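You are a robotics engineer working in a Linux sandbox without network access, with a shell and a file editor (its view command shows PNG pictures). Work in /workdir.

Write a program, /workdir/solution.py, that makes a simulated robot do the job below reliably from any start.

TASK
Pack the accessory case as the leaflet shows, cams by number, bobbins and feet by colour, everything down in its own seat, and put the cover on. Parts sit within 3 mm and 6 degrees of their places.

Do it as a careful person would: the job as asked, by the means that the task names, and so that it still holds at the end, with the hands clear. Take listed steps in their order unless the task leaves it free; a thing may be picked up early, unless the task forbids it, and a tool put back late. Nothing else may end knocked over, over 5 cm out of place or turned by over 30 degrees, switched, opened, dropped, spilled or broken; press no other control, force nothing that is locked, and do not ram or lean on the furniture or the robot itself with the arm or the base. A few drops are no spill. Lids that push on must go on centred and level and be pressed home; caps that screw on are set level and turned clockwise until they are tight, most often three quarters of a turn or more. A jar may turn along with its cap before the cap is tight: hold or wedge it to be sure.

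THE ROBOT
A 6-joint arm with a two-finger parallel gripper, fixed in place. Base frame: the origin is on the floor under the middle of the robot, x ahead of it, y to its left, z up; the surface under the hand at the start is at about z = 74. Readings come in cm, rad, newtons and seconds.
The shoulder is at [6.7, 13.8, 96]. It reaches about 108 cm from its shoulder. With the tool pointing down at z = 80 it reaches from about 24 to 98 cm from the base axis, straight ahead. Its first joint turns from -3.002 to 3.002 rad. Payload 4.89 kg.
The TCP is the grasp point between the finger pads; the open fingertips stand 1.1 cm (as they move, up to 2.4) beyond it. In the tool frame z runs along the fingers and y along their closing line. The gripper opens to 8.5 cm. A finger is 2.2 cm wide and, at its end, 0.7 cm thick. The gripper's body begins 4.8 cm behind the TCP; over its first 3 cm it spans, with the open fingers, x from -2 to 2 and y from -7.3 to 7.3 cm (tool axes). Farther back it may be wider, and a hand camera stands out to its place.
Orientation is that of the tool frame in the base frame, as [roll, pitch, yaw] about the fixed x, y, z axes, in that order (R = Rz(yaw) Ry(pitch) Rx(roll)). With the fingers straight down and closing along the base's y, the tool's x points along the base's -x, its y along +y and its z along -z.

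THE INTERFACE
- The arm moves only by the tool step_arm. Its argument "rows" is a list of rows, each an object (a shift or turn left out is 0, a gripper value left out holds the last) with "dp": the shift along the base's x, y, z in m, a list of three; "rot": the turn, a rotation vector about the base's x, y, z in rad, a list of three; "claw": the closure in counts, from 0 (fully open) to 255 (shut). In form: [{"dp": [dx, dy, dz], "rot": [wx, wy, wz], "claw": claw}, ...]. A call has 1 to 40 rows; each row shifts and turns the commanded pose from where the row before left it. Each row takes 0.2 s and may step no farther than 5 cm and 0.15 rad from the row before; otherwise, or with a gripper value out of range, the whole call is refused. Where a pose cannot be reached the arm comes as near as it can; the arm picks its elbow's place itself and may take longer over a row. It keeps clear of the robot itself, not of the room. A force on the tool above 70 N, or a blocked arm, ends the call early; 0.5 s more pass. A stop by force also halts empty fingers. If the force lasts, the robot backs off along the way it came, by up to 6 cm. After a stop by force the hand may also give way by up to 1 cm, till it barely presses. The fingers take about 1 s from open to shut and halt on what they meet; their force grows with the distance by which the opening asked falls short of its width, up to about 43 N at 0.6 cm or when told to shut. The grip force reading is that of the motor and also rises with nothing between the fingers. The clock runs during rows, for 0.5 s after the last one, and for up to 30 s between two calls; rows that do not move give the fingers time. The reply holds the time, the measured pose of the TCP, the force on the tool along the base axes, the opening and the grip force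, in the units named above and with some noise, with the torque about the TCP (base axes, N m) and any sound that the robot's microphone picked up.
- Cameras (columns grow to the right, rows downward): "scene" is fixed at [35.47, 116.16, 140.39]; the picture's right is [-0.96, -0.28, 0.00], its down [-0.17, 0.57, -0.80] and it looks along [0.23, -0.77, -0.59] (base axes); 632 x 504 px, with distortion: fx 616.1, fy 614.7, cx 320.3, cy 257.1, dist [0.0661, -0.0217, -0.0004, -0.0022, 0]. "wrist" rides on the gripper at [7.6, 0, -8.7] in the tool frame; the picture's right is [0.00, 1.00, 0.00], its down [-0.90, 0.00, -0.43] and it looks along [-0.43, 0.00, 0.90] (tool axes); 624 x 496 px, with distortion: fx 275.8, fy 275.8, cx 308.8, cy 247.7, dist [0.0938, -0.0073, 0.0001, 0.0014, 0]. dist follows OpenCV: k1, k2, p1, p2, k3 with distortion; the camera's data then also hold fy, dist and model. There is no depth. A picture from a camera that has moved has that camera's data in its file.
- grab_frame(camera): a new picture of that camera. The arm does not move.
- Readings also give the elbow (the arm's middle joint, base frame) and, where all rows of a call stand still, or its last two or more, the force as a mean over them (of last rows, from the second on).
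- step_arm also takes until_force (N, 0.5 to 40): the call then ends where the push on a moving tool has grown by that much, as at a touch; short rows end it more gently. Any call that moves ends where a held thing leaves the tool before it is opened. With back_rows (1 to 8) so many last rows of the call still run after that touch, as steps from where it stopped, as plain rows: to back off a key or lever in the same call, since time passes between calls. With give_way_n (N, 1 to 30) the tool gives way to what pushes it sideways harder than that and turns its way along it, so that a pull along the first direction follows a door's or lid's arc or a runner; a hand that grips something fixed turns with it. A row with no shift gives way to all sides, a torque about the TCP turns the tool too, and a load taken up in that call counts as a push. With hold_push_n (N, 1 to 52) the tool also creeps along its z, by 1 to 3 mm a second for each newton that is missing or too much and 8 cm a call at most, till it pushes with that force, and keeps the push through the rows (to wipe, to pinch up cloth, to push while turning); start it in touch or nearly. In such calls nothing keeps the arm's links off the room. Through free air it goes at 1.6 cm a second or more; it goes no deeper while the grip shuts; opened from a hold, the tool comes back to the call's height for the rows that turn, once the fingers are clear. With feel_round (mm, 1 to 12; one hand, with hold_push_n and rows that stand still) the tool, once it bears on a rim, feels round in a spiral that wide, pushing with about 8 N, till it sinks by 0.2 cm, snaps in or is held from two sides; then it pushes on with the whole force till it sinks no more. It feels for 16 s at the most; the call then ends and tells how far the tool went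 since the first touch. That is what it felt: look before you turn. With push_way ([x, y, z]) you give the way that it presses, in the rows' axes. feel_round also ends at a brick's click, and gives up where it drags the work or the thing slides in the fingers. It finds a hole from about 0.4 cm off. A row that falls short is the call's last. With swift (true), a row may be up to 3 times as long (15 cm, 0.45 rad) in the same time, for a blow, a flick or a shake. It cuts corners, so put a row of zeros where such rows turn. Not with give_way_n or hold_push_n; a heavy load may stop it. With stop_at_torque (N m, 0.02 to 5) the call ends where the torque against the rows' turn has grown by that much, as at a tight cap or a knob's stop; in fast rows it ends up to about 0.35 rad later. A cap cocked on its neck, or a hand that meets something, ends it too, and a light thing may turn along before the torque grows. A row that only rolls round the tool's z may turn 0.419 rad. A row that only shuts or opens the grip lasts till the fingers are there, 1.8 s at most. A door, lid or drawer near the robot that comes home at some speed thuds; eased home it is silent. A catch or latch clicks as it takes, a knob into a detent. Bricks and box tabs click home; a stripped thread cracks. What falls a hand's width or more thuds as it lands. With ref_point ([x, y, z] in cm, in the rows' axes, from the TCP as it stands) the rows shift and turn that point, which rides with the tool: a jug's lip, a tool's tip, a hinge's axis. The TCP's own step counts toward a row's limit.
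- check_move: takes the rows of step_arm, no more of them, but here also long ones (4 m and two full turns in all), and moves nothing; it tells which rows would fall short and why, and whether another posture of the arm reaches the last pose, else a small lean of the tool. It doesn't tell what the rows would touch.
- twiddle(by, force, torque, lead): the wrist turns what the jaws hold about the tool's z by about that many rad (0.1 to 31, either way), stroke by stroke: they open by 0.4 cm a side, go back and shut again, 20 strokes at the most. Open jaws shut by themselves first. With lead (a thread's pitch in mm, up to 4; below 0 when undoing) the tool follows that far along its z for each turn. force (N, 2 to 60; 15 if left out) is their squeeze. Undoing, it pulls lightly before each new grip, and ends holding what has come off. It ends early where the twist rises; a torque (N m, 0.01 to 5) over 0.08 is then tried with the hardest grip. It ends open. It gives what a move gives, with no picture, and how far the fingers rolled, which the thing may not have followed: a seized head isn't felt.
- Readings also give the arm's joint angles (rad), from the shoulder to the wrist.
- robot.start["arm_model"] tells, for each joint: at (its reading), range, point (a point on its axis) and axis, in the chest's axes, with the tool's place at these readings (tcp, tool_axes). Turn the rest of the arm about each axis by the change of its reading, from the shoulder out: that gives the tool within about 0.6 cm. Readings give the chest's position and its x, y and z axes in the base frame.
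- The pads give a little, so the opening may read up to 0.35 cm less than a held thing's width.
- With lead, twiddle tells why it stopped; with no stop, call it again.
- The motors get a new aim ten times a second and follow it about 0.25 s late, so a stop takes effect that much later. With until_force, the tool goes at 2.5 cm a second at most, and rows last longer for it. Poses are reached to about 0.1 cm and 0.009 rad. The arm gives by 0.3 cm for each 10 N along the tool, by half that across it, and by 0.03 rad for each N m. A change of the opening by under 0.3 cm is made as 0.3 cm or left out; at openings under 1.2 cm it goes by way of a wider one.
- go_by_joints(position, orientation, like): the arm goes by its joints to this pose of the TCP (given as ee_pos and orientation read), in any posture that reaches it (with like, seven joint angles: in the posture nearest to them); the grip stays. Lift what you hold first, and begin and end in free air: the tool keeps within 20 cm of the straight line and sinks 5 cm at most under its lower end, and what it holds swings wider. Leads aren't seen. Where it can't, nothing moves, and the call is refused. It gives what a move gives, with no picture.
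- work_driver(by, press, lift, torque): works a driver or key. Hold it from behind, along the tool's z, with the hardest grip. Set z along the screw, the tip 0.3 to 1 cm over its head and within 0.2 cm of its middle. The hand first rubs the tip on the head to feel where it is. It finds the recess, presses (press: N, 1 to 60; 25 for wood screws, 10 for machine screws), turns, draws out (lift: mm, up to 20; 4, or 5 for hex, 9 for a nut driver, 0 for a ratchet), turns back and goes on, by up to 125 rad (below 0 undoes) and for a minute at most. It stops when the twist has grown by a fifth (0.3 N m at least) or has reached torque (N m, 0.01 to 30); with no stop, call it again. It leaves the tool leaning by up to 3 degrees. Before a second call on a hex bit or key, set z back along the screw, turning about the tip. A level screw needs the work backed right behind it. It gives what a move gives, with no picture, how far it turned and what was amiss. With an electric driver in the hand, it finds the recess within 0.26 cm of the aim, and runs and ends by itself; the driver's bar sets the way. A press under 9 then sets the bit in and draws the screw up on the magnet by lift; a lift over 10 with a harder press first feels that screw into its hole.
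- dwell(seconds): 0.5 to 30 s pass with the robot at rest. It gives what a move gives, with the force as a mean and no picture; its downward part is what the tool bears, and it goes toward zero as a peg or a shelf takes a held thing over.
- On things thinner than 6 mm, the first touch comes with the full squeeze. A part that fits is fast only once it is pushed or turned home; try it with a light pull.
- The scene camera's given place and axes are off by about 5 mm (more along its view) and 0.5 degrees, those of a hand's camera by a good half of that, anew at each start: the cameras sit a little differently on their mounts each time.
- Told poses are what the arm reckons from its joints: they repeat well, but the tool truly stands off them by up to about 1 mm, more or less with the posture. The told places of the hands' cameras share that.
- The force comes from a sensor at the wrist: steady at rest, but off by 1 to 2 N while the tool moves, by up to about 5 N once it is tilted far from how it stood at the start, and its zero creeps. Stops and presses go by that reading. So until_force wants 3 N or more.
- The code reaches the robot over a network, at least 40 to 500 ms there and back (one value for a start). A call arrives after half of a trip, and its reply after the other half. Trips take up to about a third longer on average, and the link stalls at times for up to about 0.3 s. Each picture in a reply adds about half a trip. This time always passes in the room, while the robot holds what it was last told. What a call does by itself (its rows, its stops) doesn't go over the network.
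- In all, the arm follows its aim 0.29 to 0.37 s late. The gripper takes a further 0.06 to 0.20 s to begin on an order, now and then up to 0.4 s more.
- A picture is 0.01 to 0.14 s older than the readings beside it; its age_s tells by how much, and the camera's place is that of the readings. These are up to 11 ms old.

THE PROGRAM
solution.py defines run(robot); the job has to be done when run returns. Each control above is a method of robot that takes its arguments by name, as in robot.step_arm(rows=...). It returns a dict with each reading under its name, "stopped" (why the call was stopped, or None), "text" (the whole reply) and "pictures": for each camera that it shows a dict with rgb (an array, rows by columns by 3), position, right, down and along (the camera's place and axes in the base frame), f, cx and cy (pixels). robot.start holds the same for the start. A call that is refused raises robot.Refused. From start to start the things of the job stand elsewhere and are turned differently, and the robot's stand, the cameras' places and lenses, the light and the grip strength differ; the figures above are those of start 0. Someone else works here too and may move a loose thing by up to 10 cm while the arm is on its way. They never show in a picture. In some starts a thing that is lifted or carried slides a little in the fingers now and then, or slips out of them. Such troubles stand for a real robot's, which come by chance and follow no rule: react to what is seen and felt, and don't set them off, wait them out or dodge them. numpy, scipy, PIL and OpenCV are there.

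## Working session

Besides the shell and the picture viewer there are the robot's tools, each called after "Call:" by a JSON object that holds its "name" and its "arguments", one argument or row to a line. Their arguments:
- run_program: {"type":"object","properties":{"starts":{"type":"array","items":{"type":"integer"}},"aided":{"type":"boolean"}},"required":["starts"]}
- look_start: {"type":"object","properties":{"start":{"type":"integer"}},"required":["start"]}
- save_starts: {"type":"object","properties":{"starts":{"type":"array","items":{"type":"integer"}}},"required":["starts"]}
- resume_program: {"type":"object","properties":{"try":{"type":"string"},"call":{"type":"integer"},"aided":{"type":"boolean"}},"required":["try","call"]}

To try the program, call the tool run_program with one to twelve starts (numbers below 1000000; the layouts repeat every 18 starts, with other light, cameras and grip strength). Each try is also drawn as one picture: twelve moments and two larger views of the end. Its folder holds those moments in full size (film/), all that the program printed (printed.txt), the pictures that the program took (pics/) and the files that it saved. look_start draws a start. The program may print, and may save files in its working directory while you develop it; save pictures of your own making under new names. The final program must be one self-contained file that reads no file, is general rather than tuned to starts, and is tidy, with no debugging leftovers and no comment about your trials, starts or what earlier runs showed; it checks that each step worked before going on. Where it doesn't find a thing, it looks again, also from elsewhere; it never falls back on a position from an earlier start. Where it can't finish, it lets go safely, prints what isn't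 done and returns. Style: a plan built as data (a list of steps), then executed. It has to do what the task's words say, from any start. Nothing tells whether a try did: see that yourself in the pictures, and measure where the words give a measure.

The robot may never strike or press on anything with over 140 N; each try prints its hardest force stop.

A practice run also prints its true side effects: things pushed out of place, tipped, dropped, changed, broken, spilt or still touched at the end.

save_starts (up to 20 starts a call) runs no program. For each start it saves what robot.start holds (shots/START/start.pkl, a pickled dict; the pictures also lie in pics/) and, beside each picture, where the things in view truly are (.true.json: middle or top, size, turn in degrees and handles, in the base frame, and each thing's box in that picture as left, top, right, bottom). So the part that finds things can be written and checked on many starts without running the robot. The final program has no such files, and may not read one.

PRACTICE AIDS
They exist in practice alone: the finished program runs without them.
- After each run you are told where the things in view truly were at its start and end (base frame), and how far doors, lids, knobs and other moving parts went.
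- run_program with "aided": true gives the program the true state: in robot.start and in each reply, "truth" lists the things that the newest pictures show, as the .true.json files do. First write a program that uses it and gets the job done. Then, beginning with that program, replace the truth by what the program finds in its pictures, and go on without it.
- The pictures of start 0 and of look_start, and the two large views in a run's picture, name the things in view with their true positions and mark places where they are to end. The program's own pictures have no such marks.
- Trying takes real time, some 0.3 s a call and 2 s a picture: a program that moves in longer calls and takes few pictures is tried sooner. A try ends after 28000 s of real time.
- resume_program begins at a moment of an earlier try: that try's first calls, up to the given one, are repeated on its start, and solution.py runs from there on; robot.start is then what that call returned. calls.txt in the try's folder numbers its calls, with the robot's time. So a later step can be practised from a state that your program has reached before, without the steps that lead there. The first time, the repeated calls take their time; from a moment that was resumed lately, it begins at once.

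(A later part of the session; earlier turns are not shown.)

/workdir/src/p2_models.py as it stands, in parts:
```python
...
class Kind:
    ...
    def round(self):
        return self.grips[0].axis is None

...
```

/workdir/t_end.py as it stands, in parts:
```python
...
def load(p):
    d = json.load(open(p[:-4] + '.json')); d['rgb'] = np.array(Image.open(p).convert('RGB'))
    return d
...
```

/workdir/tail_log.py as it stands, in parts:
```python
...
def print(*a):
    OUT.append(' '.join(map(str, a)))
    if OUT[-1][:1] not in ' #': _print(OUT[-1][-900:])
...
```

```bash
cd /workdir && cat src/p9_packer.py tail_z.py
```

```text
# ------------------------------------------------------------------------------------- the packer

def gripped(kind, tool, T, hold):
    """The pose that a thing at T takes when the pads have centred it and turned its faces to theirs."""
    relative = inv(tool) @ T
    middle = carry(relative, kind.shape.middle)
    middle[1] = carry(hold, kind.shape.middle)[1]
    R = turn(Y * rotvec(relative[:3, :3] @ hold[:3, :3].T)[1]) @ hold[:3, :3]
    return tool @ pose(middle - R @ kind.shape.middle, R)


def next_offset(misses, spread):
    """The sideways offset that most likely finds a narrow opening, given those at which a thing stood on its rim."""
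    grid = corners(*[np.linspace(-3, 3, 25) * spread] * 2, (0,))
    chance = np.exp(-norm(grid) / spread)
    for miss in misses:
        chance *= 1 - 0.85 * np.exp(-(abs(grid - miss)[:, :2].max(1) / spread) ** 4)
    return grid[(np.exp(-(abs(grid[:, None] - grid).max(-1) / spread) ** 4) @ chance).argmax()]


class Packer(Scout):
    """Does the steps of the plan. cover_place is where the cover waits, in the board's frame; goes counts the tries."""

    TRIES, COVER_TRIES = 15, 6
    PRESS, PULL = 22, 2.4

    def __init__(self, robot):
        super().__init__(robot)
        self.planner = Planner(self.world)
        self.home, self.cover_place, self.goes = self.arm.aim, None, Counter()

    def rise(self):
        self.arm.move(self.world.hover(self.arm.aim, self.arm.gap, self.load), 1.5)

    def holds(self, grip):
        return self.arm.gap > max(0, grip.width - grip.squeeze) + 0.15

    def hover_over(self, kind, transfer):
        """Bring the open hand over a thing. Returns the thing's pose as a picture from there shows it."""
        T = self.world.pose(kind.name)
        self.arm.fingers(transfer.opening)
        self.travel(self.world.hover(T @ transfer.approach, transfer.opening))
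        view = self.look()
        self.watch_cover(view)
        if transfer.grip.rough:
            return T
        seen, share = self.finder.track(kind, [view], T)
        apart, angle = kind.difference(seen, T)
        if share < Finder.SEEN or apart > 0.6 or angle > 0.25 or not self.finder.numeral_suits(kind, [view], seen):
            raise Trouble("it is not where it was")
        self.world.put(kind.name, kind.shape, seen)
        return seen

    def grasp(self, kind, transfer, T):
        """Close the fingers on the thing at T. Returns its pose in the tool frame, as a picture shows it."""
        grip, tool = transfer.grip, T @ transfer.approach
        self.arm.move(shifted(tool, Z * (self.arm.aim - tool)[2, 3]))
        self.arm.feel(tool, 6)
        if self.arm.tool[2, 3] - tool[2, 3] > (0.7 if grip.rough else 0.3):
            raise Trouble("the hand met something on its way down")
        self.arm.fingers(grip.width - grip.squeeze)
        hold, got = transfer.hold, self.holds(grip)
        if got and not grip.rough:
            view = self.look()
            held, share = self.finder.track(kind, [view], gripped(kind, view.tool, tool @ hold, hold),
                                            (4, 3, 2, 1.5), FIXED)
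            hold, got = inv(view.tool) @ held, share > Finder.LIKELY and abs(self.arm.gap - grip.width + 0.15) < 0.4
        if not got:
            self.arm.fingers(transfer.opening)
            raise Trouble("the fingers did not get it")
        return hold

    def pick(self, kind, transfer):
        T = self.hover_over(kind, transfer)
        unloaded = self.arm.force[2]
        self.load = (kind.shape, self.grasp(kind, transfer, T))
        self.world.drop(kind.name)
        if kind.stand and abs(T[2, 3] - self.world.pose("board")[2, 3] - kind.stand) < 0.1 and T[2, 2] > 0.99:
            self.world.put(f"{kind.name}'s stand", STAND, T)
        self.arm.feel(shifted(self.arm.aim, Z * 1.0), 12)
        if not self.holds(transfer.grip):
            raise Trouble("the fingers did not keep it")
        if kind.name in PARTS and unloaded - self.arm.force[2] > self.PULL:
            self.arm.feel(T @ transfer.approach, 6)
            self.release(kind, transfer.grip, T)
            raise Trouble("it does not come free")

    def follow_load(self, kind, grip, view, has_slid=False):
        """Check in a picture that the thing is still held, and note how it has slid. Returns whether it has.

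        Once it has slid, smaller signs of a further slide are believed.
        """
        hold = self.load[1]
        pivot, down = carry(hold, grip.point), -view.tool[2, :3]

        def slid(x):
            return pose(pivot + x[0] * X + x[1] * Y + x[2] * down, turn(x[3:])) @ shifted(hold, -pivot)

        def best_fit(spread, reaches, tilts):
            fits = [fit_edges([sighting], spread, reaches, (0, 0, drop, 0, tilt, 0))
                    for drop in (0, 0.3, 0.6, 0.9) for tilt in tilts]
            return max(fits, key=lambda fit: fit[1] - 0.05 * norm(fit[0]))[:2]

        sighting = Sighting(view, kind.shape, lambda x: (view.camera, view.tool @ slid(x)))
        if kind.name == "cover":
            x, share = best_fit([0.3, 0.2, 0.4, 0.02, 0.15, 0.02], (8, 6, 4, 3, 2, 1.5), (0, 0.15, -0.15))
        else:
            x = np.zeros(6)
            _, share, count = fit_edges([sighting], [0.03, 0.03] + [FIXED] * 4, (2, 1.5))
            for give, tilts, gain in ((FIXED, (0,), 0.08), (0.2, (0, 0.15, -0.15), 0.12 if count > 70 else 0.25)):
                moved, better = best_fit([0.03, 0.03, 0.5, FIXED, give, FIXED], (4, 3, 2, 1.5), tilts)
                marked = moved[2] > 0.15 or abs(moved[4]) > 0.075
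                if better > share + gain and marked or better > share + gain / 2 and has_slid:
                    x, share = moved, better
        if share < 0.25 or not self.holds(grip):
            raise Trouble("it has slipped in the fingers")
        self.load = (kind.shape, slid(x))
        return x.any()

    def lower(self, kind, tool):
        """Lower the held thing by touch till the tool has this pose. Returns how far above that it stopped."""
        above = shifted(tool, Z * (kind.entry + 0.35))
        self.arm.move(shifted(tool, Z * max(kind.entry + 0.35, (self.arm.aim - tool)[2, 3])))
        if not self.arm.feel(above, 6):
            self.arm.settle(above)
            force, stride = (4.5, 0.07) if kind.entry < 0.5 else (7, 0.15)
            self.arm.feel(shifted(self.arm.aim, -Z * (kind.entry + 0.6)), force, stride)
        return self.arm.tool[2, 3] - tool[2, 3]

    def probe(self, kind, goal, misses):
        """Lower the held thing to its goal. If it comes to stand on a rim, note where, and lift it off again.

        Returns how far above the goal it stopped, and whether that is inside the seat.
        """
        offset = next_offset(misses, 0.07 if kind.entry < 0.5 else 0.11)
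        short = self.lower(kind, shifted(goal @ inv(self.load[1]), offset))
        inside = short < np.clip(kind.entry - 0.5, 0.2, 1.0)
        if not inside:
            misses.append(carry(self.arm.tool @ self.load[1], kind.shape.middle) - carry(goal, kind.shape.middle))
            self.arm.move(shifted(self.arm.aim, Z * max(0.5, kind.entry + 0.7 - short)), 0.4)
        return short, inside

    def release(self, kind, grip, T, rooms=()):
        """Let go of the thing, which should now be at T, by the first of the rooms that the hand has, and rise."""
        width = self.arm.gap + 0.2 if grip.rough else max(grip.width, self.arm.gap)
        free = [room for room in rooms if self.world.clearance(hand_shape(width + room), self.arm.tool) > 0.1]
        self.arm.fingers(width + (free + [Planner.RELEASE])[0])
        self.load = None
        self.world.put(kind.name, kind.shape, T)
        self.doubt(kind)
        self.arm.feel(shifted(self.arm.aim, Z * 1.5), 12)
        self.rise()

    def insert(self, kind, transfer):
        """Put the held part into its seat."""
        goal, has_slid, misses, blocked = self.world.pose("tray") @ transfer.goal, False, [], 0
        for _ in range(12):
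            if norm((goal @ inv(self.load[1]) - self.arm.aim)[:2, 3]) > 1.5:
                self.travel(self.world.hover(goal @ inv(self.load[1]), self.arm.gap, self.load))
            view = self.look()
            if self.follow_load(kind, transfer.grip, view, has_slid):
                has_slid, misses = True, []
            self.follow_tray([view], unless_within=0.12 if misses else 0)
            goal = self.world.pose("tray") @ transfer.goal
            if norm((goal @ inv(self.load[1]) - self.arm.aim)[:2, 3]) <= 1.5:
                short, inside = self.probe(kind, goal, misses)
                if inside:
                    break
                blocked += short > kind.entry + 0.4
                if blocked == 3:
                    raise Trouble("something is in its way")
        else:
            raise Trouble("it does not go into its seat")
        self.release(kind, transfer.grip, goal)
        view = self.look()
        self.watch_cover(view)
        self.follow_tray([view])
        if short < 0.13 and not has_slid:
            self.confirm(kind, [view])

    def cap(self, kind, transfer):
        """Put the held cover on and press it home."""
        goal, misses = self.world.pose("tray") @ transfer.goal, []
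        self.travel(self.world.hover(goal @ inv(self.load[1]), self.arm.gap, self.load))
        for _ in range(8):
            self.follow_load(kind, transfer.grip, self.look())
            short, inside = self.probe(kind, goal, misses)
            if inside:
                self.arm.feel(shifted(self.arm.aim, -Z * 1.3), self.PRESS, 0.12)
                return self.release(kind, transfer.grip, goal)
            if short > kind.entry + 1.0:
                break
        raise Trouble("it does not go onto the tray")

    def set_down(self, kind, grip, goal):
        """Lower the held thing by touch to a pose on the board."""
        self.travel(self.world.hover(goal @ inv(self.load[1]), self.arm.gap, self.load))
        self.arm.feel(shifted(goal @ inv(self.load[1]), -Z * 0.4), 4)
        self.release(kind, grip, goal, (3.0, 2.0, 1.2))

    def recover(self, kind, grip, origin):
        """After a trouble: set down what is still held, take the hand up, and doubt where the thing is."""
        self.doubt(kind)
        if self.load is not None:
            board, back = self.world.pose("board"), (origin - self.arm.tool[:3, 3])[:2]
            overrun = min(6, norm(back)) if self.arm.reading["stopped"] else 0
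            self.doubts[kind.name] = np.r_[self.arm.tool[:2, 3] + unit(back) * overrun, board[2, 3] + 1]
            self.arm.call([{}])
            if self.holds(grip):
                resting = kind.grounded((inv(board) @ self.arm.aim @ self.load[1])[:3, :3])
                for goal in ([self.cover_place] if kind.name == "cover" else
                             [shifted(resting, spot) for spot in self.free_spots(kind)]):
                    if self.load is not None and self.holds(grip):
                        with contextlib.suppress(Trouble):
                            self.set_down(kind, grip, board @ goal)
            if self.load is not None and self.holds(grip):
                self.arm.feel(shifted(self.arm.aim, Z * (board[2, 3] - BOARD_HEIGHT - self.arm.aim[2, 3])), 4)
                self.release(kind, grip, self.arm.tool @ self.load[1])
            self.load = None
        self.rise()

    def bring(self, transfer):
        """Do one transfer, and find where the thing has ended. Returns whether the fingers got hold of it."""
        kind = transfer.kind
        origin, got = self.world.pose(kind.name)[:3, 3], False
        try:
            self.pick(kind, transfer)
            got = True
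            if transfer.onto == "board":
                self.set_down(kind, transfer.grip, self.world.pose("board") @ transfer.goal)
            elif kind.name == "cover":
                self.cap(kind, transfer)
            else:
                self.insert(kind, transfer)
        except Trouble as trouble:
            print(f"{kind.name}: {trouble}")
            self.planner.failed[kind.name].append(transfer)
            self.recover(kind, transfer.grip, origin)
        self.seek(kind)
        return got

    def pack(self, name):
        """Bring one part to its seat, in as many goes as it takes."""
        kind, misses = KINDS[name], 0
        self.seek(kind)
        while not self.in_seat(kind):
            self.goes[name] += 1
            if self.goes[name] > self.TRIES:
                raise Trouble("it would not go to its seat")
            self.seek(KINDS["cover"])
            T = self.world.pose(name)
            awkward = self.vague.get(name, False) or (self.world.over_tray(T[:3, 3], 0) and kind.tilt(T) > 0.7)
            transfer = self.planner.plan(kind, self.free_spots(kind), awkward != (misses % 3 == 2))
            if transfer.kind.name == "cover":
                self.cover_place = transfer.goal
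            misses = 0 if self.bring(transfer) else misses + 1
            if transfer.kind is not kind:
                self.doubt(kind)
                self.seek(kind)

    def check_parts(self):
        """Look at the packed tray from three sides, and pack anew what is not down in its seat."""
        for rounds_left in (2, 1, 0):
            views = self.look_at_tray(22, [(0.6, 0.5), (2.5, 0.5), (1.57, 0.1)])
            self.follow_tray(views)
            missing = [name for name in PARTS if not self.confirm(KINDS[name], views)]
            if not missing:
                return
            for name in missing * (rounds_left > 0):
                with contextlib.suppress(Trouble):
                    self.pack(name)
        raise Trouble("not in its seat: " + ", ".join(missing))

    def close(self):
        """Put the cover on; after a failed go, put it aside and check the parts again."""
        cover = KINDS["cover"]
        self.seek(cover)
        self.cover_place = inv(self.world.pose("board")) @ self.world.pose("cover")
        for go in range(self.COVER_TRIES):
            if self.world.over_tray(self.world.pose("cover")[:3, 3], 6):
                self.bring(self.planner.plan_cover(self.cover_place, "board"))
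            else:
                if go > 0:
                    self.check_parts()
                self.bring(self.planner.plan_cover(cover.seat, "tray"))
            if self.in_seat(cover):
                return
        raise Trouble("it would not go on")

    def withdraw(self):
        """Take the hand back up to where it began."""
        self.travel(self.home)


# --------------------------------------------------------------------------------------- the plan

@dataclass
class Step:
    """needs: the title of an earlier step that must have worked."""
    title: str
    action: callable
    arguments: tuple = ()
    needs: str = None


PLAN = [
    Step("find the case", Packer.find_case),
    Step("find the parts", Packer.find_parts, needs="find the case"),
    *[Step(f"pack the {name}", Packer.pack, (name,), needs="find the parts") for name in PARTS],
    Step("check the parts", Packer.check_parts, needs="find the parts"),
    Step("put the cover on", Packer.close, needs="check the parts"),
    Step("take the hand away", Packer.withdraw, needs="find the case"),
]


def run(robot):
    packer, done = Packer(robot), {None}
    for step in PLAN:
        try:
            if step.needs in done:
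                step.action(packer, *step.arguments)
                done.add(step.title)
        except Trouble as trouble:
            print(f"Could not {step.title}: {trouble}")
    left = [name for name, kind in KINDS.items() if not packer.in_seat(kind)]
    print("Not done: " + ", ".join(left) if left else "The case is packed and its cover is on.")
```

```bash
cd /workdir && for f in t_num.py t_num2.py t_num3.py t_num4.py t_ver.py ed.py mk; do echo "=== $f"; cat $f; done; ls -la /tmp/ink*.pkl
```

```text
=== t_num.py
__name__='x'
exec(open('/workdir/t_ver.py').read())
f,w,trs,sh=setup('039_start909')
for k in PARTS[3:]: w.drop(k)
K=KINDS['cam 4']; views=[f.load(136),f.load(138)]
T,score=f.search(K,views,np.array([71.5,20,76.2])); print('search',T[:3,3],T[2,2].round(2),round(score,2))
T,score=f.search(K,views,np.array([71.5,20,76.2]),True); print('anyhow',T[:3,3],T[2,2].round(2),round(score,2))
T,score=f.polish(K,views,T,score); print('polish',T[:3,3],T[2,2].round(2),round(score,2))
up=T if T[2,2]>0 else T@half_turn(X,K.shape.middle)
x,y,z=K.numeral
rings=np.array([carry(up,circle(0,0,z,np.hypot(x,y)+.1*k,72)) for k in range(-2,3)])
for view in views:
    for scr in (w.screens(K.name),w.screens(K.name)+[w.things['tray']]):
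        seen=view.sees(rings.reshape(-1,3),scr).reshape(5,72)
        light=np.log(view.sample(view.pixels(rings))[...,1]+12)
        ink=abs(light-ndimage.median_filter(light,(1,23),mode='wrap'))-.05
        print(view.n,seen.mean().round(2),ndimage.gaussian_filter1d((seen*ink.clip(0,.5)).mean(0),3,mode='wrap').max().round(3))
=== t_num2.py
__name__='x'
exec(open('/workdir/t_ver.py').read())
res={}
for run in sys.argv[2:]:
    f,w,trs,sh=setup(run)
    if not trs: print('none',run); continue
    views=trs[-1]; T,share,count=fit_big(TRAY,w.pose('tray'),views,w.others('board','tray'),near=True); w.move_tray(T)
    for k in PARTS[:5]:
        K=KINDS[k]
        for tag,vs in (('3',views),('2',views[:2]),('1a',views[:1]),('1b',views[1:2]),('1c',views[2:])):
            lv,s=f.track(K,vs,w.pose(k),(3,2,1.5)); r=rotvec(inv(lv)@f.read_numeral(K,vs,lv))
            a=np.degrees(r[2]) if norm(r[:2])<.1 else 180
            res.setdefault((k,tag),[]).append(a)
            if abs(a)>10: print(run,k,tag,round(a),flush=True)
pickle.dump(res,open(sys.argv[1],'wb'))
=== t_num3.py
exec(open('/workdir/dev.py').read())
tot=Counter(); ims=[]
for d in sorted(glob.glob('runs/02[3-8]_*/log.pkl'))[int(sys.argv[1])::2]:
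    name=d.split('/')[1]
    try: r=Run(name)
    except Exception as e: continue
    ns=list(r.log)
    for i,n in enumerate(ns[:-1]):
        e=r.log[n]; e2=r.log[ns[i+1]]
        for k in PARTS[:5]:
            if k not in e['things'] or 'tray' not in e['things']: continue
            K=KINDS[k]; T=e['things'][k]; m=carry(T,K.shape.middle); rel=e['tool'][:3,3]-m
            hover=norm(rel[:2])<2.5 and 3<rel[2]<11 and norm((e2['tool']-e['tool'])[:2,3])<.6 and e2['tool'][2,3]<e['tool'][2,3]-2 and e2['gap']<e['gap']-.3
            seat=norm(rel[:2])<1.5 and 3<rel[2]<11 and K.sits(inv(e['things']['tray'])@T) and 3.3<e['gap']<4.6 and not hover
            if not (hover or seat): continue
            v,w,f,_=r.at(n); S,sh=f.track(K,[v],T)
            if sh<.4: continue
            R=f.read_numeral(K,[v],S); a=np.degrees(norm(rotvec(inv(S)@R))); state='seat' if seat else 'up' if T[2,2]>.9 else 'down' if T[2,2]<-.9 else 'edge'
            tot[state,a>14.3]+=1
            if a>8:
                print(name,n,k,state,round(a),round(sh,2),flush=True)
                im=show(v,at=m,size=300,f=4); cv2.putText(im,f'{name[4:]} {n} {state} {a:.0f}',(3,18),0,.55,(255,255,0),2)
                for P,c in ((S,(255,0,255)),(R,(0,255,255))):
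                    uv=(v.pixels(carry(P,np.array(K.numeral)))-v.pixels(m))*4; cv2.circle(im,tuple((150-uv).round().astype(int).tolist()),4,c,1)
                ims.append(im)
print(tot)
if ims: lib.save('o'+sys.argv[1],tile(ims[:12],6))
=== t_num4.py
exec(open('/workdir/dev.py').read())
rng=np.random.default_rng(0); rows=[]
for d in sorted(glob.glob('runs/02[3-8]_*/log.pkl'))[int(sys.argv[1])::2]:
    name=d.split('/')[1]; r=Run(name); ns=list(r.log)
    first=next((n for n in ns if all(k in r.log[n]['things'] for k in PARTS[:5])),None)
    if first is None: continue
    for i,n in enumerate(ns[:-1]):
        early=i<11
        e=r.log[first if early else ns[i+1]]
        down=any(k in e['things'] and e['things'][k][2,2]<-.9 for k in PARTS[:5])
        if not(early and rng.random()<.5 or down or rng.random()<.07): continue
        _,w,f,_=r.at(e['n']); v=r.view(n); v.attach(v.tool,v.gap,e['mount'])
        for k in PARTS[:5]:
            if k not in w.things: continue
            K=KINDS[k]; T=w.pose(k); up=T[2,2]>0
            if abs(T[2,2])<.9 or (down and up): continue
            face=T if up else T@half_turn(X,K.shape.middle); to=v.camera[:3,3]-face[:3,3]
            if unit(to)@face[:3,2]<.3 or norm(to)>38 or not v.sees(face[None,:3,3]+Z*.8,w.standing(k))[0]: continue
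            S,sh=f.track(K,[v],face,(3,2,1.5))
            if sh<.55: continue
            rings=np.array([carry(S,circle(0,0,.8,.95+.1*j,72)) for j in range(-2,3)])
            seen=v.sees(rings.reshape(-1,3),w.screens(k)+[w.things['tray']]).reshape(5,72)
            if seen.mean()<.7: continue
            rows.append(dict(name=name,n=n,k=k,up=up,dist=norm(to),seen=seen,rgb=v.sample(v.pixels(rings)),early=early))
pickle.dump(rows,open(f'/tmp/ink{sys.argv[1]}.pkl','wb')); print(len(rows),sum(not r['up'] for r in rows))
=== t_ver.py
exec(open('/workdir/t_o.py').read().split("if __name__")[0])
def setup(run):
    s=int(run.split('start')[1]); g=grid_of(s)
    nums=sorted(int(os.path.basename(f).split('_')[0]) for f in glob.glob(f'runs/{run}/pics/*_wrist.png'))
    v0=pic(run,0); M=pose((7.6,0,-8.7),inv(pose(R=DOWN))[:3,:3]@v0.camera[:3,:3])
    def load(n,mount=M):
        v=pic(run,n); v.attach(v.camera@inv(M),OPEN_GAP,mount); v.n=n; return v
    T=pose(g+(0,23.5,.6),turn(-Z*np.pi/2))
    def aims(n,dist):
        j=json.load(open(f'runs/{run}/pics/{n:03d}_wrist.json')); p=np.array(j['position']); a=np.array(j['along'])
        return norm(np.cross(T[:3,3]-p,a))<1.6 and norm(T[:3,3]-p)<dist
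    cal=nums[7:12]
    vs=[load(n) for n in cal]
    x,sh,n=fit_edges([Sighting(v,TRAY,lambda x,v=v:(v.camera@twist(x[6:]),T@twist(x))) for v in vs],[1,1,.5,1e-6,1e-6,.1,.4,.4,.4,.01,.01,.01],[12,8,6,4,3,2,2,1.5])
    T=T@twist(x); mount=M@twist(x[6:])
    for v in vs: v.attach(v.tool,v.gap,mount)
    w=World(None); w.put('tray',TRAY,T); B=T@pose((0,5.5,-1.6),turn(Z*np.pi/2)); w.put('board',BOARD,B)
    for name,(shape,at) in FURNITURE.items(): w.put(name,shape,B@pose((*at,-1.2)))
    w.put('cover',KINDS['cover'].shape,T@pose((-26.5,7,-1.6)))
    f=Finder(w); f.set_balance(vs)
    ok=[aims(n,38) for n in nums]
    def top(n):
        j=json.load(open(f'runs/{run}/pics/{n:03d}_wrist.json')); a=j['along']
        return abs(a[0]-.43)<.03 and abs(a[1])<.1 and 97.5<j["position"][2]<100
    triples=[nums[i:i+3] for i in range(20,len(nums)-2) if all(ok[i:i+2]) and top(nums[i+2]) and nums[i+2]-nums[i]<9]
    for k in PARTS: w.put(k,KINDS[k].shape,T@KINDS[k].seat)
    f.load=lambda n:load(n,mount)
    return f,w,[[load(n,mount) for n in t] for t in triples],sh
def metrics(f,w,views):
    T,share,count=fit_big(TRAY,w.pose('tray'),views,w.others('board','tray'),near=True); w.move_tray(T)
    out={}
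    for k in PARTS:
        kind=KINDS[k]; P=w.pose(k)
        lv,sh=f.track(kind,views,P,(3,2,1.5))
        if kind.round or True:
            tl,bt=f.gauge(kind,views,P)
        out[k]=dict(share=sh,better=bt,through=f.shows_through(kind,views,lv),colour=f.colour(kind,views,lv),ok=f.verify(kind,views,P) is not None,sits=kind.sits(inv(T)@tl))
    return out
if __name__=='__main__':
    res={}
    for run in sys.argv[2:]:
        f,w,trs,sh=setup(run)
        for views in trs:
            m=metrics(f,w,views); res[run,views[0].n]=m
            print(run,round(sh,2),[v.n for v in views],' '.join(f"{k[:3]}{k[-1]} {d['share']:.2f}/{d['through']:.2f}/{d['colour']:.2f}" for k,d in m.items() if k in PARTS[-4:]),flush=True)
    pickle.dump(res,open(sys.argv[1],'wb'))
=== ed.py
def sub(p,a,b):
    p={'1':'src/p1_geom.py','2':'src/p2_models.py','3':'src/p3_vision.py','4':'src/p4_arm.py','5':'src/p5_world.py','6':'src/p6_finder.py','7':'src/p7_planner.py','8':'src/p8_scout.py','9':'src/p9_packer.py'}.get(str(p),p)
    s=open(p).read(); assert s.count(a)==1,(p,a[:60],s.count(a)); open(p,'w').write(s.replace(a,b))
def cut(p,a,b,new):
    """replace from marker a up to (not including) marker b; b None: to the end"""
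    p={'1':'src/p1_geom.py','2':'src/p2_models.py','3':'src/p3_vision.py','4':'src/p4_arm.py','5':'src/p5_world.py','6':'src/p6_finder.py','7':'src/p7_planner.py','8':'src/p8_scout.py','9':'src/p9_packer.py'}.get(str(p),p)
    s=open(p).read(); assert s.count(a)==1,(p,a[:60],s.count(a)); i=s.index(a); j=len(s) if b is None else s.index(b,i+1)
    open(p,'w').write(s[:i]+new+s[j:])
=== mk
#!/bin/bash
cd /workdir && cat src/p*.py "$@" > solution.py && python -c "import solution" && (python -m pyflakes solution.py 2>/dev/null | head)
-rw-r--r-- 1 agent agent 3300879 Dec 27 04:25 /tmp/ink0.pkl
-rw-r--r-- 1 agent agent 3464592 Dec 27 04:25 /tmp/ink1.pkl
```

```bash
cd /workdir && cat src/p8_scout.py; grep -n "numeral" -r src/*.py
```

```text
# ------------------------------------------------------------------------------ looking and finding

class Scout:
    """Moves the camera about and keeps the world up to date.

    overview holds the first pictures, and first_seen the (shape, pose) pairs of the parts that they show.
    doubts maps each thing that has to be found anew to the place where it may be, or to None.
    vague tells for a part that was looked for whether its pose was hard to make out.
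    load is the (shape, pose in the tool frame) of what the fingers hold.
    """

    SURVEYS = [(0.0, 0.3, [(-13, -28), (-13, 0), (-13, 28), (8, 30), (8, 0), (8, -30)]),
               (0.7, 0.45, [(10, -30), (14, -10), (8, 12), (5, 34), (-10, 36), (-24, 20), (-10, 8), (-24, -5),
                            (-12, -28)])]
    ROUND_THE_TRAY = [(0.1, 0.3), (0.8, 0.7), (1.57, 0.15), (2.3, 0.7), (3.1, 0.3)]

    def __init__(self, robot):
        self.robot, self.arm = robot, Arm(robot)
        self.world = World(self.arm)
        self.finder = Finder(self.world)
        self.told_mount = self.mount = inv(self.arm.tool) @ View(robot.start["pictures"]["wrist"]).camera
        self.overview, self.first_seen = [], []
        self.doubts, self.vague, self.load = dict.fromkeys(KINDS), {}, None

    def look(self):
        view = View(self.robot.grab_frame(camera="wrist")["pictures"]["wrist"])
        view.attach(view.camera @ inv(self.told_mount), self.arm.gap, self.mount)
        self.arm.correct(view.tool)
        return view

    def travel(self, goal):
        self.arm.go(self.world.route(goal, self.arm.gap, self.load))

    def screens(self, view, *skip):
        """All that can hide a thing in a picture."""
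        held = [] if self.load is None else [(self.load[0], view.tool @ self.load[1])]
        return self.world.others("board", *skip) + held

    def look_at(self, target, distance, directions, skip=()):
        """Pictures of a place from about these (azimuth, slope) directions, as far as the arm gets there."""
        views = []
        for azimuth, slope in directions:
            for tool in itertools.islice(self.world.viewpoints(target, distance, azimuth, slope, self.mount, skip), 12):
                if all(norm((tool @ self.mount - view.camera)[:3, 3]) > 0.3 * distance for view in views):
                    try:
                        self.travel(tool)
                    except Trouble:
                        continue
                    if self.arm.gap < OPEN_GAP - 0.5:
                        self.arm.fingers(OPEN_GAP)
                    views.append(self.look())
                    break
        return views

    def look_at_tray(self, distance, directions):
        tray = self.world.pose("tray")
        return self.look_at(tray[:3, 3], distance, np.add(directions, (heading(tray), 0)), KINDS)

    def survey(self, azimuth, slope, spots):
        board = self.world.pose("board")
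        return [view for spot in spots
                for view in self.look_at(carry(board, (*spot, 0)), 32, [(heading(board) + azimuth, slope)], ["cover"])]

    def furnish(self, board):
        self.world.put("board", BOARD, board)
        for name, (shape, at) in FURNITURE.items():
            self.world.put(name, shape, board @ pose((*at, -BOARD_HEIGHT)))

    def spot_tray(self):
        """Find the tray roughly, in the fixed camera's picture or else with the hand camera swung round."""
        views, home = [View(self.robot.start["pictures"]["scene"])], self.arm.aim
        for swing_by in (0.0, 0.5, 1.0, -0.5, None):
            score, tray = find_from_above(views, TRAY, TABLE + BOARD_HEIGHT + TRAY_HEIGHT, 0, "mat", home[:3, 3], 0.5,
                                          np.arange(0, 2 * np.pi, 0.1))
            if score > 0.5:
                self.world.put("tray", TRAY, tray)
                self.furnish(tray @ pose((0, 5.5, -TRAY_HEIGHT), turn(Z * np.pi / 2)))
                return
            if swing_by is not None:
                self.arm.move(pose(R=turn(Z * swing_by)) @ home, 3)
                views = [self.look()]
        raise Trouble("the tray is not to be seen")

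    def find_board(self, views):
        tray, board = self.world.pose("tray"), self.world.pose("board")
        height = tray[2, 3] - TRAY_HEIGHT
        _, rough = find_from_above(views, BOARD, height, 0, "wood", tray[:3, 3], 1.0,
                                   heading(board) + np.arange(-0.3, 0.31, 0.03))
        fits = [fit_big(BOARD, shifted(T, Z * (height - T[2, 3])), views, self.world.others("board", *FURNITURE))
                for T in (board, rough) if T is not None]
        self.furnish(max(fits, key=agreement_of)[0])

    def find_cover(self, views):
        """Returns whether the pictures show the cover, flat on the board or else resting on something."""
        shape, board = KINDS["cover"].shape, self.world.pose("board")
        screens = [self.world.things[name] for name in FURNITURE]
        T, share = None, 0
        if views and "cover" in self.world.things and self.world.over_tray(self.world.pose("cover")[:3, 3], 6):
            T, share = self.finder.gauge(KINDS["cover"], views, self.world.pose("cover"))
        for lift in (0, 1.5, 3.5):
            _, rough = find_from_above(views, shape, board[2, 3] + lift, 6.6, "mat", board[:3, 3], 0.5,
                                       np.arange(0, np.pi, 0.05), screens)
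            fit = (None, 0, 0) if rough is None else fit_big(shape, rough, views, screens, level=lift == 0)
            if fit[1] > share + 0.03:
                T, share, _ = fit
            if share > 0.55 and not self.world.over_tray(T[:3, 3], 6):
                break
        if share > Finder.SEEN:
            self.world.put("cover", shape, T)
            self.doubts.pop("cover", None)
        return share > Finder.SEEN

    def watch_cover(self, view):
        """Doubt the cover's place if a picture that should show it does not, since the hand has to keep off it."""
        if "cover" in self.world.things:
            _, share, count = fit_big(*self.world.things["cover"], [view], self.screens(view, "cover"), near=True)
            if count > 80 and share < 0.25:
                self.doubts["cover"] = None

    def calibrate(self):
        """Look at the tray from all round, to find its exact place and the camera's true place on the hand."""
        for aside in (0.0, 0.3):
            views = self.look_at_tray(24, np.add(self.ROUND_THE_TRAY, (aside, 0)))
            tray = self.world.pose("tray")
            _, tray = find_from_above(views, TRAY, tray[2, 3], 0, "mat", tray[:3, 3], 0.4,
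                                      heading(tray) + np.arange(-0.6, 0.61, 0.03))
            if len(views) > 2 and tray is not None:
                sightings = [Sighting(view, TRAY, lambda x, view=view: (view.camera @ twist(x[6:]), tray @ twist(x)),
                                      self.screens(view, "tray")) for view in views]
                x, share, _ = fit_edges(sightings, [1, 1, 0.5, FIXED, FIXED, 0.1] + [0.4] * 3 + [0.01] * 3,
                                        (12, 8, 6, 4, 3, 2, 2, 1.5))
                if share > 0.45:
                    self.mount = self.mount @ twist(x[6:])
                    self.world.put("tray", TRAY, tray @ twist(x))
                    return views
        raise Trouble("the tray's seats are not to be made out")

    def find_case(self):
        """Find the tray, the board and the cover."""
        self.spot_tray()
        views = self.survey(*self.SURVEYS[0])
        self.find_board(views)
        if not self.find_cover(views):
            self.seek(KINDS["cover"])
        close = self.calibrate()
        self.overview = views + close
        for view in self.overview:
            view.attach(view.tool, view.gap, self.mount)
        self.find_board(views)
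        self.find_cover(self.overview)
        self.finder.set_balance(close)

    def find_parts(self):
        """Find the parts in the overview, the most distinct ones first; look closer where that leaves a doubt."""
        for name in SEARCH_ORDER:
            kind = KINDS[name]
            T, score = self.finder.search(kind, self.overview)
            if score > Finder.LIKELY:
                self.world.put(name, kind.shape, T)
                self.first_seen.append((kind.shape, T))
                self.doubts[name] = carry(T, kind.shape.middle)
            if score > Finder.SURE:
                del self.doubts[name]
        for name in SEARCH_ORDER:
            try:
                self.seek(KINDS[name])
            except Trouble as trouble:
                print(f"{name}: {trouble}")

    def in_seat(self, kind):
        """Whether a thing is known to be at its place, all the way down and the right way round."""
        return kind.name not in self.doubts and kind.sits(inv(self.world.pose("tray")) @ self.world.pose(kind.name))

    def doubt(self, kind):
        if kind.name in self.world.things:
            self.doubts[kind.name] = carry(self.world.pose(kind.name), kind.shape.middle)

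    def confirm(self, kind, views):
        """Whether the pictures show a part, which should be in its seat, down in it. If not, it is doubted."""
        tray = self.world.pose("tray")
        if not views or kind.name not in self.world.things or not kind.sits(inv(tray) @ self.world.pose(kind.name)):
            return False
        T = self.finder.verify(kind, views, self.world.pose(kind.name))
        if T is None or not kind.sits(inv(tray) @ T):
            self.doubt(kind)
            return False
        self.doubts.pop(kind.name, None)
        return True

    def inspect(self, kind, point):
        """Look closely at a place from two sides. Returns the thing's likeliest pose there and its agreement."""
        outward = np.arctan2(point[1], point[0])
        views = self.look_at(point, 22, [(outward - 0.9, 0.5), (outward + 0.9, 0.5)], [kind.name])
        if self.confirm(kind, views):
            return self.world.pose(kind.name), 1.0
        T, score = self.finder.search(kind, views, point)
        former = [self.world.pose(kind.name)] if kind.name in self.world.things else []
        others = [self.finder.refine(kind, views, P, True) for P in former + [self.world.pose("tray") @ kind.seat]
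                  if views and norm(P[:3, 3] - point) < 4]
        if max([score] + [better for _, better in others]) < Finder.SURE + 0.1 and len(views) > 1:
            others.append(self.finder.search(kind, views, point, True))
        T, score = max([(T, 1.12 * score)] + others, key=agreement_of)
        if score > 0 and len(views) > 1 and self.world.over_tray(T[:3, 3], 0):
            return self.finder.polish(kind, views, T, score)
        return T, score

    def outlooks(self, hint):
        """Sets of new pictures: about the hint, then of the whole bench."""
        if hint is not None:
            outward = np.arctan2(hint[1], hint[0])
            yield self.look_at(hint, 32, [(outward + 1.0, 0.35), (outward - 1.0, 0.35)], ["cover"])
        for survey in self.SURVEYS:
            yield self.survey(*survey)

    def haunts(self, kind, hint):
        """Lists of places where a part may lie, each with the agreement that will do once they are inspected."""
        if hint is not None:
            yield [hint], Finder.SURE if self.world.over_tray(hint, 3) else Finder.FAIR
        seat = [carry(self.world.pose("tray") @ kind.seat, kind.shape.middle)]
        for number, views in enumerate(self.outlooks(hint)):
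            yield self.finder.leads(kind, views) + seat * (number == 0), Finder.FAIR
        yield [], Finder.LIKELY

    def seek(self, kind):
        """Find a thing if its place is in doubt."""
        if kind.name not in self.doubts:
            return
        if kind.name != "cover":
            return self.seek_part(kind)
        if not any(self.find_cover(views) for views in self.outlooks(self.doubts["cover"])):
            raise Trouble("the cover is not to be found")

    def seek_part(self, kind):
        T, score = None, 0.0
        for points, enough in self.haunts(kind, self.doubts[kind.name]):
            for point in points:
                if score <= Finder.SURE:
                    T, score = max((T, score), self.inspect(kind, point), key=agreement_of)
            if score > enough:
                self.world.put(kind.name, kind.shape, T)
                self.doubts.pop(kind.name, None)
                self.vague[kind.name] = score < (Finder.SURE if kind.off_rest(T) > 0.15 else Finder.FAIR)
                return
        raise Trouble("it is not to be found")

    def follow_tray(self, views, unless_within=0.0):
        """Fit the tray anew, since it is loose; if it has gone from its place, look for it from higher up."""
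        old = self.world.pose("tray")
        T, share, count = fit_big(TRAY, old, views, self.screens(views[0], "tray") if views else [], near=True)
        for _ in range(2):
            if share < Finder.SEEN or count < 100:
                self.arm.move(shifted(self.arm.aim, Z * 7), 2.5)
                view = self.look()
                screens = self.screens(view, "tray", *PARTS)
                _, rough = find_from_above([view], TRAY, old[2, 3], 0, "mat", old[:3, 3], 0.4,
                                           np.arange(0, 2 * np.pi, 0.05), screens)
                T, share, count = fit_big(TRAY, old if rough is None else rough, [view], screens)
        if share < Finder.SEEN or count < 100:
            raise Trouble("the tray is not to be seen")
        if abs(carry(T, TRAY.vertices) - carry(old, TRAY.vertices)).max() > unless_within:
            self.world.move_tray(T)

    def free_spots(self, kind):
        """A few bare places on the board, in its frame, that are easy to reach and not far from the thing."""
        board, spots = self.world.pose("board"), []
        probe = turned((0.3, 4.5, 6, 4.5, None))
        disc = np.vstack([circle(0, 0, 0, r, 16) for r in (0.7, 1.8, 3.0)])
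        thing = self.world.pose(kind.name)[:3, 3] if self.load is None else self.arm.tool[:3, 3]

        def effort(spot):
            point = carry(board, spot)
            return 0.25 * norm(point - thing) + abs(norm(point[:2]) - 68)

        for spot in sorted(corners(np.arange(-11, 10, 2), np.arange(-35, 36, 2), (0,)), key=effort):
            T = board @ pose(spot)
            if (all(norm(spot - other) > 9 for other in spots) and self.world.clearance(probe, T, (kind.name,), 0.2) > 0
                    and any(self.finder.is_bare(view, carry(T, disc), self.first_seen) for view in self.overview)):
                spots.append(spot)
                if len(spots) == 5:
                    break
        return spots
src/p2_models.py:37:    stand: the height of the stand on which it may wait. numeral: where its number is printed.
src/p2_models.py:49:    numeral: tuple = None
src/p2_models.py:181:           stand=0.6, numeral=(0, -0.95, 0.8))
src/p6_finder.py:259:    def read_numeral(self, kind, views, T):
src/p6_finder.py:261:        x, y, z = kind.numeral
src/p6_finder.py:279:    def numeral_suits(self, kind, views, T):
src/p6_finder.py:281:        return kind.numeral is None or norm(rotvec(inv(T) @ self.read_numeral(kind, views, T))) < 0.25
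src/p6_finder.py:322:        if not self.numeral_suits(kind, views, level):
src/p6_finder.py:336:        if kind.numeral:
src/p6_finder.py:337:            T = self.read_numeral(kind, views, T)
src/p9_packer.py:51:        if share < Finder.SEEN or apart > 0.6 or angle > 0.25 or not self.finder.numeral_suits(kind, [view], seen):
```

```bash
cd /workdir && export OMP_NUM_THREADS=1 OPENBLAS_NUM_THREADS=1 && sed -n 170,190p src/p2_models.py && cat > t_ink.py <<'EOF'
import pickle, numpy as np
from scipy import ndimage
rows=pickle.load(open('/tmp/ink0.pkl','rb'))+pickle.load(open('/tmp/ink1.pkl','rb'))
from collections import Counter
print(Counter((r['k'],r['up']) for r in rows))
# polarity
for k in sorted({r['k'] for r in rows}):
    d=[]
    for r in rows:
        if r['k']==k and r['up'] and r['dist']<26:
            L=np.log(r['rgb'][...,1]+12); e=L-ndimage.median_filter(L,(1,23),mode='wrap'); d.append(e[:,51:57].mean())
    print(k,np.percentile(d,[5,50,95]).round(2),np.median([np.median(r['rgb'].reshape(-1,3),0) for r in rows if r['k']==k],0))
sign={}
for k in sorted({r['k'] for r in rows}):
    d=[(lambda L:(L-ndimage.median_filter(L,(1,23),mode='wrap'))[:,51:57].mean())(np.log(r['rgb'][...,1]+12)) for r in rows if r['k']==k and r['up']]
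    sign[k]=np.sign(np.median(d))
def prof(r,win,signed,floor=.05,sig=3):
    L=np.log(r['rgb'][...,1]+12); e=L-ndimage.median_filter(L,(1,win),mode='wrap')
    e=e*sign[r['k']] if signed else abs(e)
    return ndimage.gaussian_filter1d((r['seen']*(e-floor).clip(0,.5)).mean(0),sig,mode='wrap')
for win in (23,19,15):
  for signed in (0,1):
    ups=[];dn=[];err=[];loc=[]
    for r in rows:
        p=prof(r,win,signed)
        if r['up']:
            if r['seen'][:,50:58].mean()>.9:
                ups.append((p.max(),r['dist'])); err.append(abs(p.argmax()-53.5)*5); loc.append(p[51:57].max())
        else: dn.append(p.max())
    ups=np.array(ups); err=np.array(err)
    print(win,signed,'up pct',np.percentile(loc,[0,0.5,1,5,50]).round(3),'near',np.percentile(ups[ups[:,1]<26,0],[0,1,5]).round(3),'blank',np.percentile(dn,[50,90,95,99,100]).round(3),'err>14',(err>14).sum(),'/',len(err),'err p99',np.percentile(err,99))
EOF
python t_ink.py
```

```text
CAMS = [("white", 9), ("red", 6), ("blue", 12), ("green", 8), ("yellow", 18)]
BOBBINS = ["black", "pink", "teal", "orange"]
FEET = [("grey", [(0.45, -1.0, -0.55), (0.12, -1.54, -1.0)], False), ("brass", [(0.55, -1.2, -0.3)], True),
        ("white", [(0.15, -1.54, -0.5)], False)]
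UPRIGHT, LYING, FLIPPED = (0, 0, -1), (0, 1, 0), (0, 1e-6, 1)
FOOT_DOWNS = [UPRIGHT, (0, 2.15, 0.14), (2.15, 0, 0.35), (-2.15, 0, 0.35), (0, -2.15, 2.14)]

KINDS = {kind.name: kind for kind in [
    *[Kind(f"cam {k + 1}", cam(paint, lobes), pose((4.1 * k - 8.2, 4.2, 0)), 1.2,
           [Grip((0, 0, z), None, 3.3, 0.25) for z in (0.5, 0.3)], [UPRIGHT, LYING, FLIPPED],
           stand=0.6, numeral=(0, -0.95, 0.8))
      for k, (paint, lobes) in enumerate(CAMS)],
    *[Kind(f"{paint} bobbin", spool(1.05, 0.9, 1.1, 0.3, paint, paint), pose((3.1 * k - 8.6, -0.1, 0)), 1.3,
           [Grip((0, 0, 0.7), None, 2.1, 0.45)], [UPRIGHT, LYING], X, True, 0.5) for k, paint in enumerate(BOBBINS)],
    *[Kind(f"{paint} foot", foot(paint, openings, roller), pose((3.3 * k - 8.6, -4.25, 0)), 0.45,
           [Grip((0, 1.0, 1.8), X, 0.9, 0.8), Grip((0, 1.0, 1.8), Y, 0.8, 0.3)], FOOT_DOWNS,
           window=paint != "white")
      for k, (paint, openings, roller) in enumerate(FEET)],
    Kind("brush", brush(), pose((6.6, -4.4, 0)), 0.45,
         [Grip((-0.15, 0, 1.0), Y, 1.0, 0.35), Grip((0, 0, 0.7), X, 6.0, 0.45)],
Counter({('cam 5', np.True_): 336, ('cam 2', np.True_): 324, ('cam 3', np.True_): 233, ('cam 1', np.True_): 230, ('cam 4', np.True_): 195, ('cam 2', np.False_): 66, ('cam 5', np.False_): 14, ('cam 1', np.False_): 4, ('cam 4', np.False_): 4, ('cam 3', np.False_): 2})
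cam 1 [-0.28 -0.2  -0.13] [227.07613 223.27382 202.44833]
cam 2 [0.43 0.71 0.82] [169.8151   56.24446  46.11921]
cam 3 [0.28 0.55 0.63] [ 48.742386  70.46513  112.962685]
cam 4 [0.24 0.43 0.51] [48.57145  91.555    55.953827]
cam 5 [-0.35 -0.27 -0.2 ] [197.59837  156.24779   37.590107]
23 0 up pct [0.036 0.052 0.06  0.087 0.241] near [0.037 0.077 0.106] blank [0.    0.004 0.015 0.064 0.111] err>14 4 / 1288 err p99 2.5
23 1 up pct [0.035 0.052 0.06  0.087 0.24 ] near [0.036 0.077 0.105] blank [0.    0.002 0.005 0.021 0.058] err>14 2 / 1288 err p99 2.5
19 0 up pct [0.027 0.044 0.051 0.085 0.231] near [0.033 0.077 0.105] blank [0.    0.002 0.007 0.03  0.069] err>14 4 / 1288 err p99 2.5
19 1 up pct [0.027 0.044 0.051 0.084 0.231] near [0.032 0.077 0.105] blank [0.    0.001 0.002 0.016 0.025] err>14 2 / 1288 err p99 2.5
15 0 up pct [0.012 0.027 0.036 0.073 0.183] near [0.022 0.072 0.102] blank [0.    0.    0.002 0.012 0.037] err>14 4 / 1288 err p99 2.5
15 1 up pct [0.012 0.027 0.035 0.072 0.183] near [0.022 0.072 0.102] blank [0.    0.    0.001 0.006 0.007] err>14 2 / 1288 err p99 2.5
```

```bash
cd /workdir && export OMP_NUM_THREADS=1 OPENBLAS_NUM_THREADS=1 && sed -n 1,110p src/p2_models.py && sed -i 's/for win in (23,19,15)/for win in (17,)/' t_ink.py && python t_ink.py | tail -2
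```

```text
# ------------------------------------------------------------------------------------- the things

PAINTS = {
    "mat": (84, 115, 88), "wood": (180, 141, 98), "plate": (185, 172, 145), "case": (70, 96, 110),
    "white": (212, 210, 198), "red": (172, 48, 42), "blue": (50, 76, 130), "green": (42, 108, 58),
    "yellow": (205, 165, 38), "black": (30, 29, 28), "pink": (205, 100, 135), "teal": (25, 132, 126),
    "orange": (208, 112, 28), "grey": (112, 112, 111), "brass": (126, 99, 48), "brown": (85, 52, 26),
    "oil": (190, 172, 98), "purple": (88, 52, 118), "tan": (130, 108, 72),
}
GLEAMING = ("brass", "brown", "tan")


@dataclass
class Grip:
    """The pads press about the point; an axis of None closes any way across the thing's own z.

    depth: how far the fingertips should pass the point. squeeze: what is asked below the width.
    rough: the grip is not on known faces, and serves only to take the thing out of an awkward place.
    """
    point: tuple
    axis: np.ndarray
    width: float
    depth: float
    squeeze: float = 1.0
    rough: bool = False


@dataclass(eq=False)
class Kind:
    """A thing to be packed.

    seat: its pose in the tray's frame. entry: how far above the seat it may first touch.
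    downs: the directions in its own frame that can point down at rest, the better ones first.
    flip: an axis about which half a turn leaves it the same. spins: any turn about its own z does.
    stand: the height of the stand on which it may wait. numeral: where its number is printed.
    window: whether a foot's sole has a window.
    """
    name: str
    shape: Shape
    seat: np.ndarray
    entry: float
    grips: list
    downs: list
    flip: np.ndarray = None
    spins: bool = False
    stand: float = 0.0
    numeral: tuple = None
    window: bool = None

    @property
    def round(self):
        return self.grips[0].axis is None

    def twins(self, T):
        """The poses that cannot be told from T."""
        return [T] if self.flip is None else [T, T @ half_turn(self.flip, self.shape.middle)]

    def difference(self, T, other):
        """How far apart two poses are, and by what angle; a round thing's spin does not count."""
        angle = min(angle_between(twin[:3, 2], other[:3, 2]) if self.round else norm(rotvec(inv(twin) @ other))
                    for twin in self.twins(T))
        return norm(carry(T, self.shape.middle) - carry(other, self.shape.middle)), angle

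    def sits(self, T):
        """Whether a pose in the tray's frame is the seat's: all the way down and the right way round."""
        for twin in self.twins(T):
            above = (carry(twin, self.shape.vertices) - carry(self.seat, self.shape.vertices))[:, 2]
            aside = norm((carry(twin, self.shape.middle) - carry(self.seat, self.shape.middle))[:2])
            if aside < 0.28 and -0.6 < above.min() <= above.max() < 0.27 and (self.spins or abs(heading(twin)) < 0.08):
                return True
        return False

    def tilt(self, T):
        return min(angle_between(twin[:3, 2], Z) for twin in self.twins(T))

    def rights_itself(self, T):
        """Whether it comes to stand upright when it is let go in this attitude: its weight is well over its base."""
        centre = self.shape.centre_of_mass
        return any(up[2] > 0.2 and self.shape.hull.distance(centre - up * centre[2] / up[2] * (1.7, 1.7, 0.9)) < 0
                   for up in (twin[2, :3] for twin in self.twins(T)))

    def off_rest(self, T):
        """The angle between this attitude and the nearest one in which it can rest."""
        return min(abs(angle_between(twin[2, :3], Z) - angle_between(np.array(down), -Z)) if self.round
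                   else angle_between(-twin[2, :3], np.array(down)) for twin in self.twins(T) for down in self.downs)

    def grounded(self, R):
        """Its pose in this attitude on the plane z = 0, with its middle over the origin."""
        return pose(-R @ self.shape.middle * (1, 1, 0) - Z * (self.shape.vertices @ R[2]).min(), R)

    def rests(self, downs):
        return [self.grounded(turn(swing(np.array(down, float), -Z))) for down in downs]


def cam(paint, lobes):
    shape = Shape(paint, 0.13)
    shape.cone(0, 1.5, 0.8, 1.5, sides=False)
    tooth = [(1.71, -0.13), (1.71, 0.13), (1.545, 0.335), (1.545, 0.665)]
    rim = [(r, (k + share) * 2 * np.pi / lobes) for k in range(lobes) for r, share in tooth]
    shape.solid([(1.65 * np.cos(a), 1.65 * np.sin(a), z) for r, a in rim if r > 1.6 for z in (0.1, 0.7)])
    for face, z in ((0, 0.095), (0.8, 0.705)):
        shape.ring(0, 0, face, 0.435)
        shape.outline([(r * np.cos(a), r * np.sin(a)) for r, a in rim], z)
    return shape


def spool(radius, core, height, hole, paint, flanges):
    shape = Shape(paint)
17 0 up pct [0.022 0.039 0.044 0.082 0.209] near [0.029 0.077 0.105] blank [0.    0.001 0.006 0.019 0.056] err>14 5 / 1288 err p99 2.5
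17 1 up pct [0.022 0.038 0.044 0.081 0.209] near [0.028 0.077 0.104] blank [0.    0.001 0.001 0.011 0.013] err>14 2 / 1288 err p99 2.5
```

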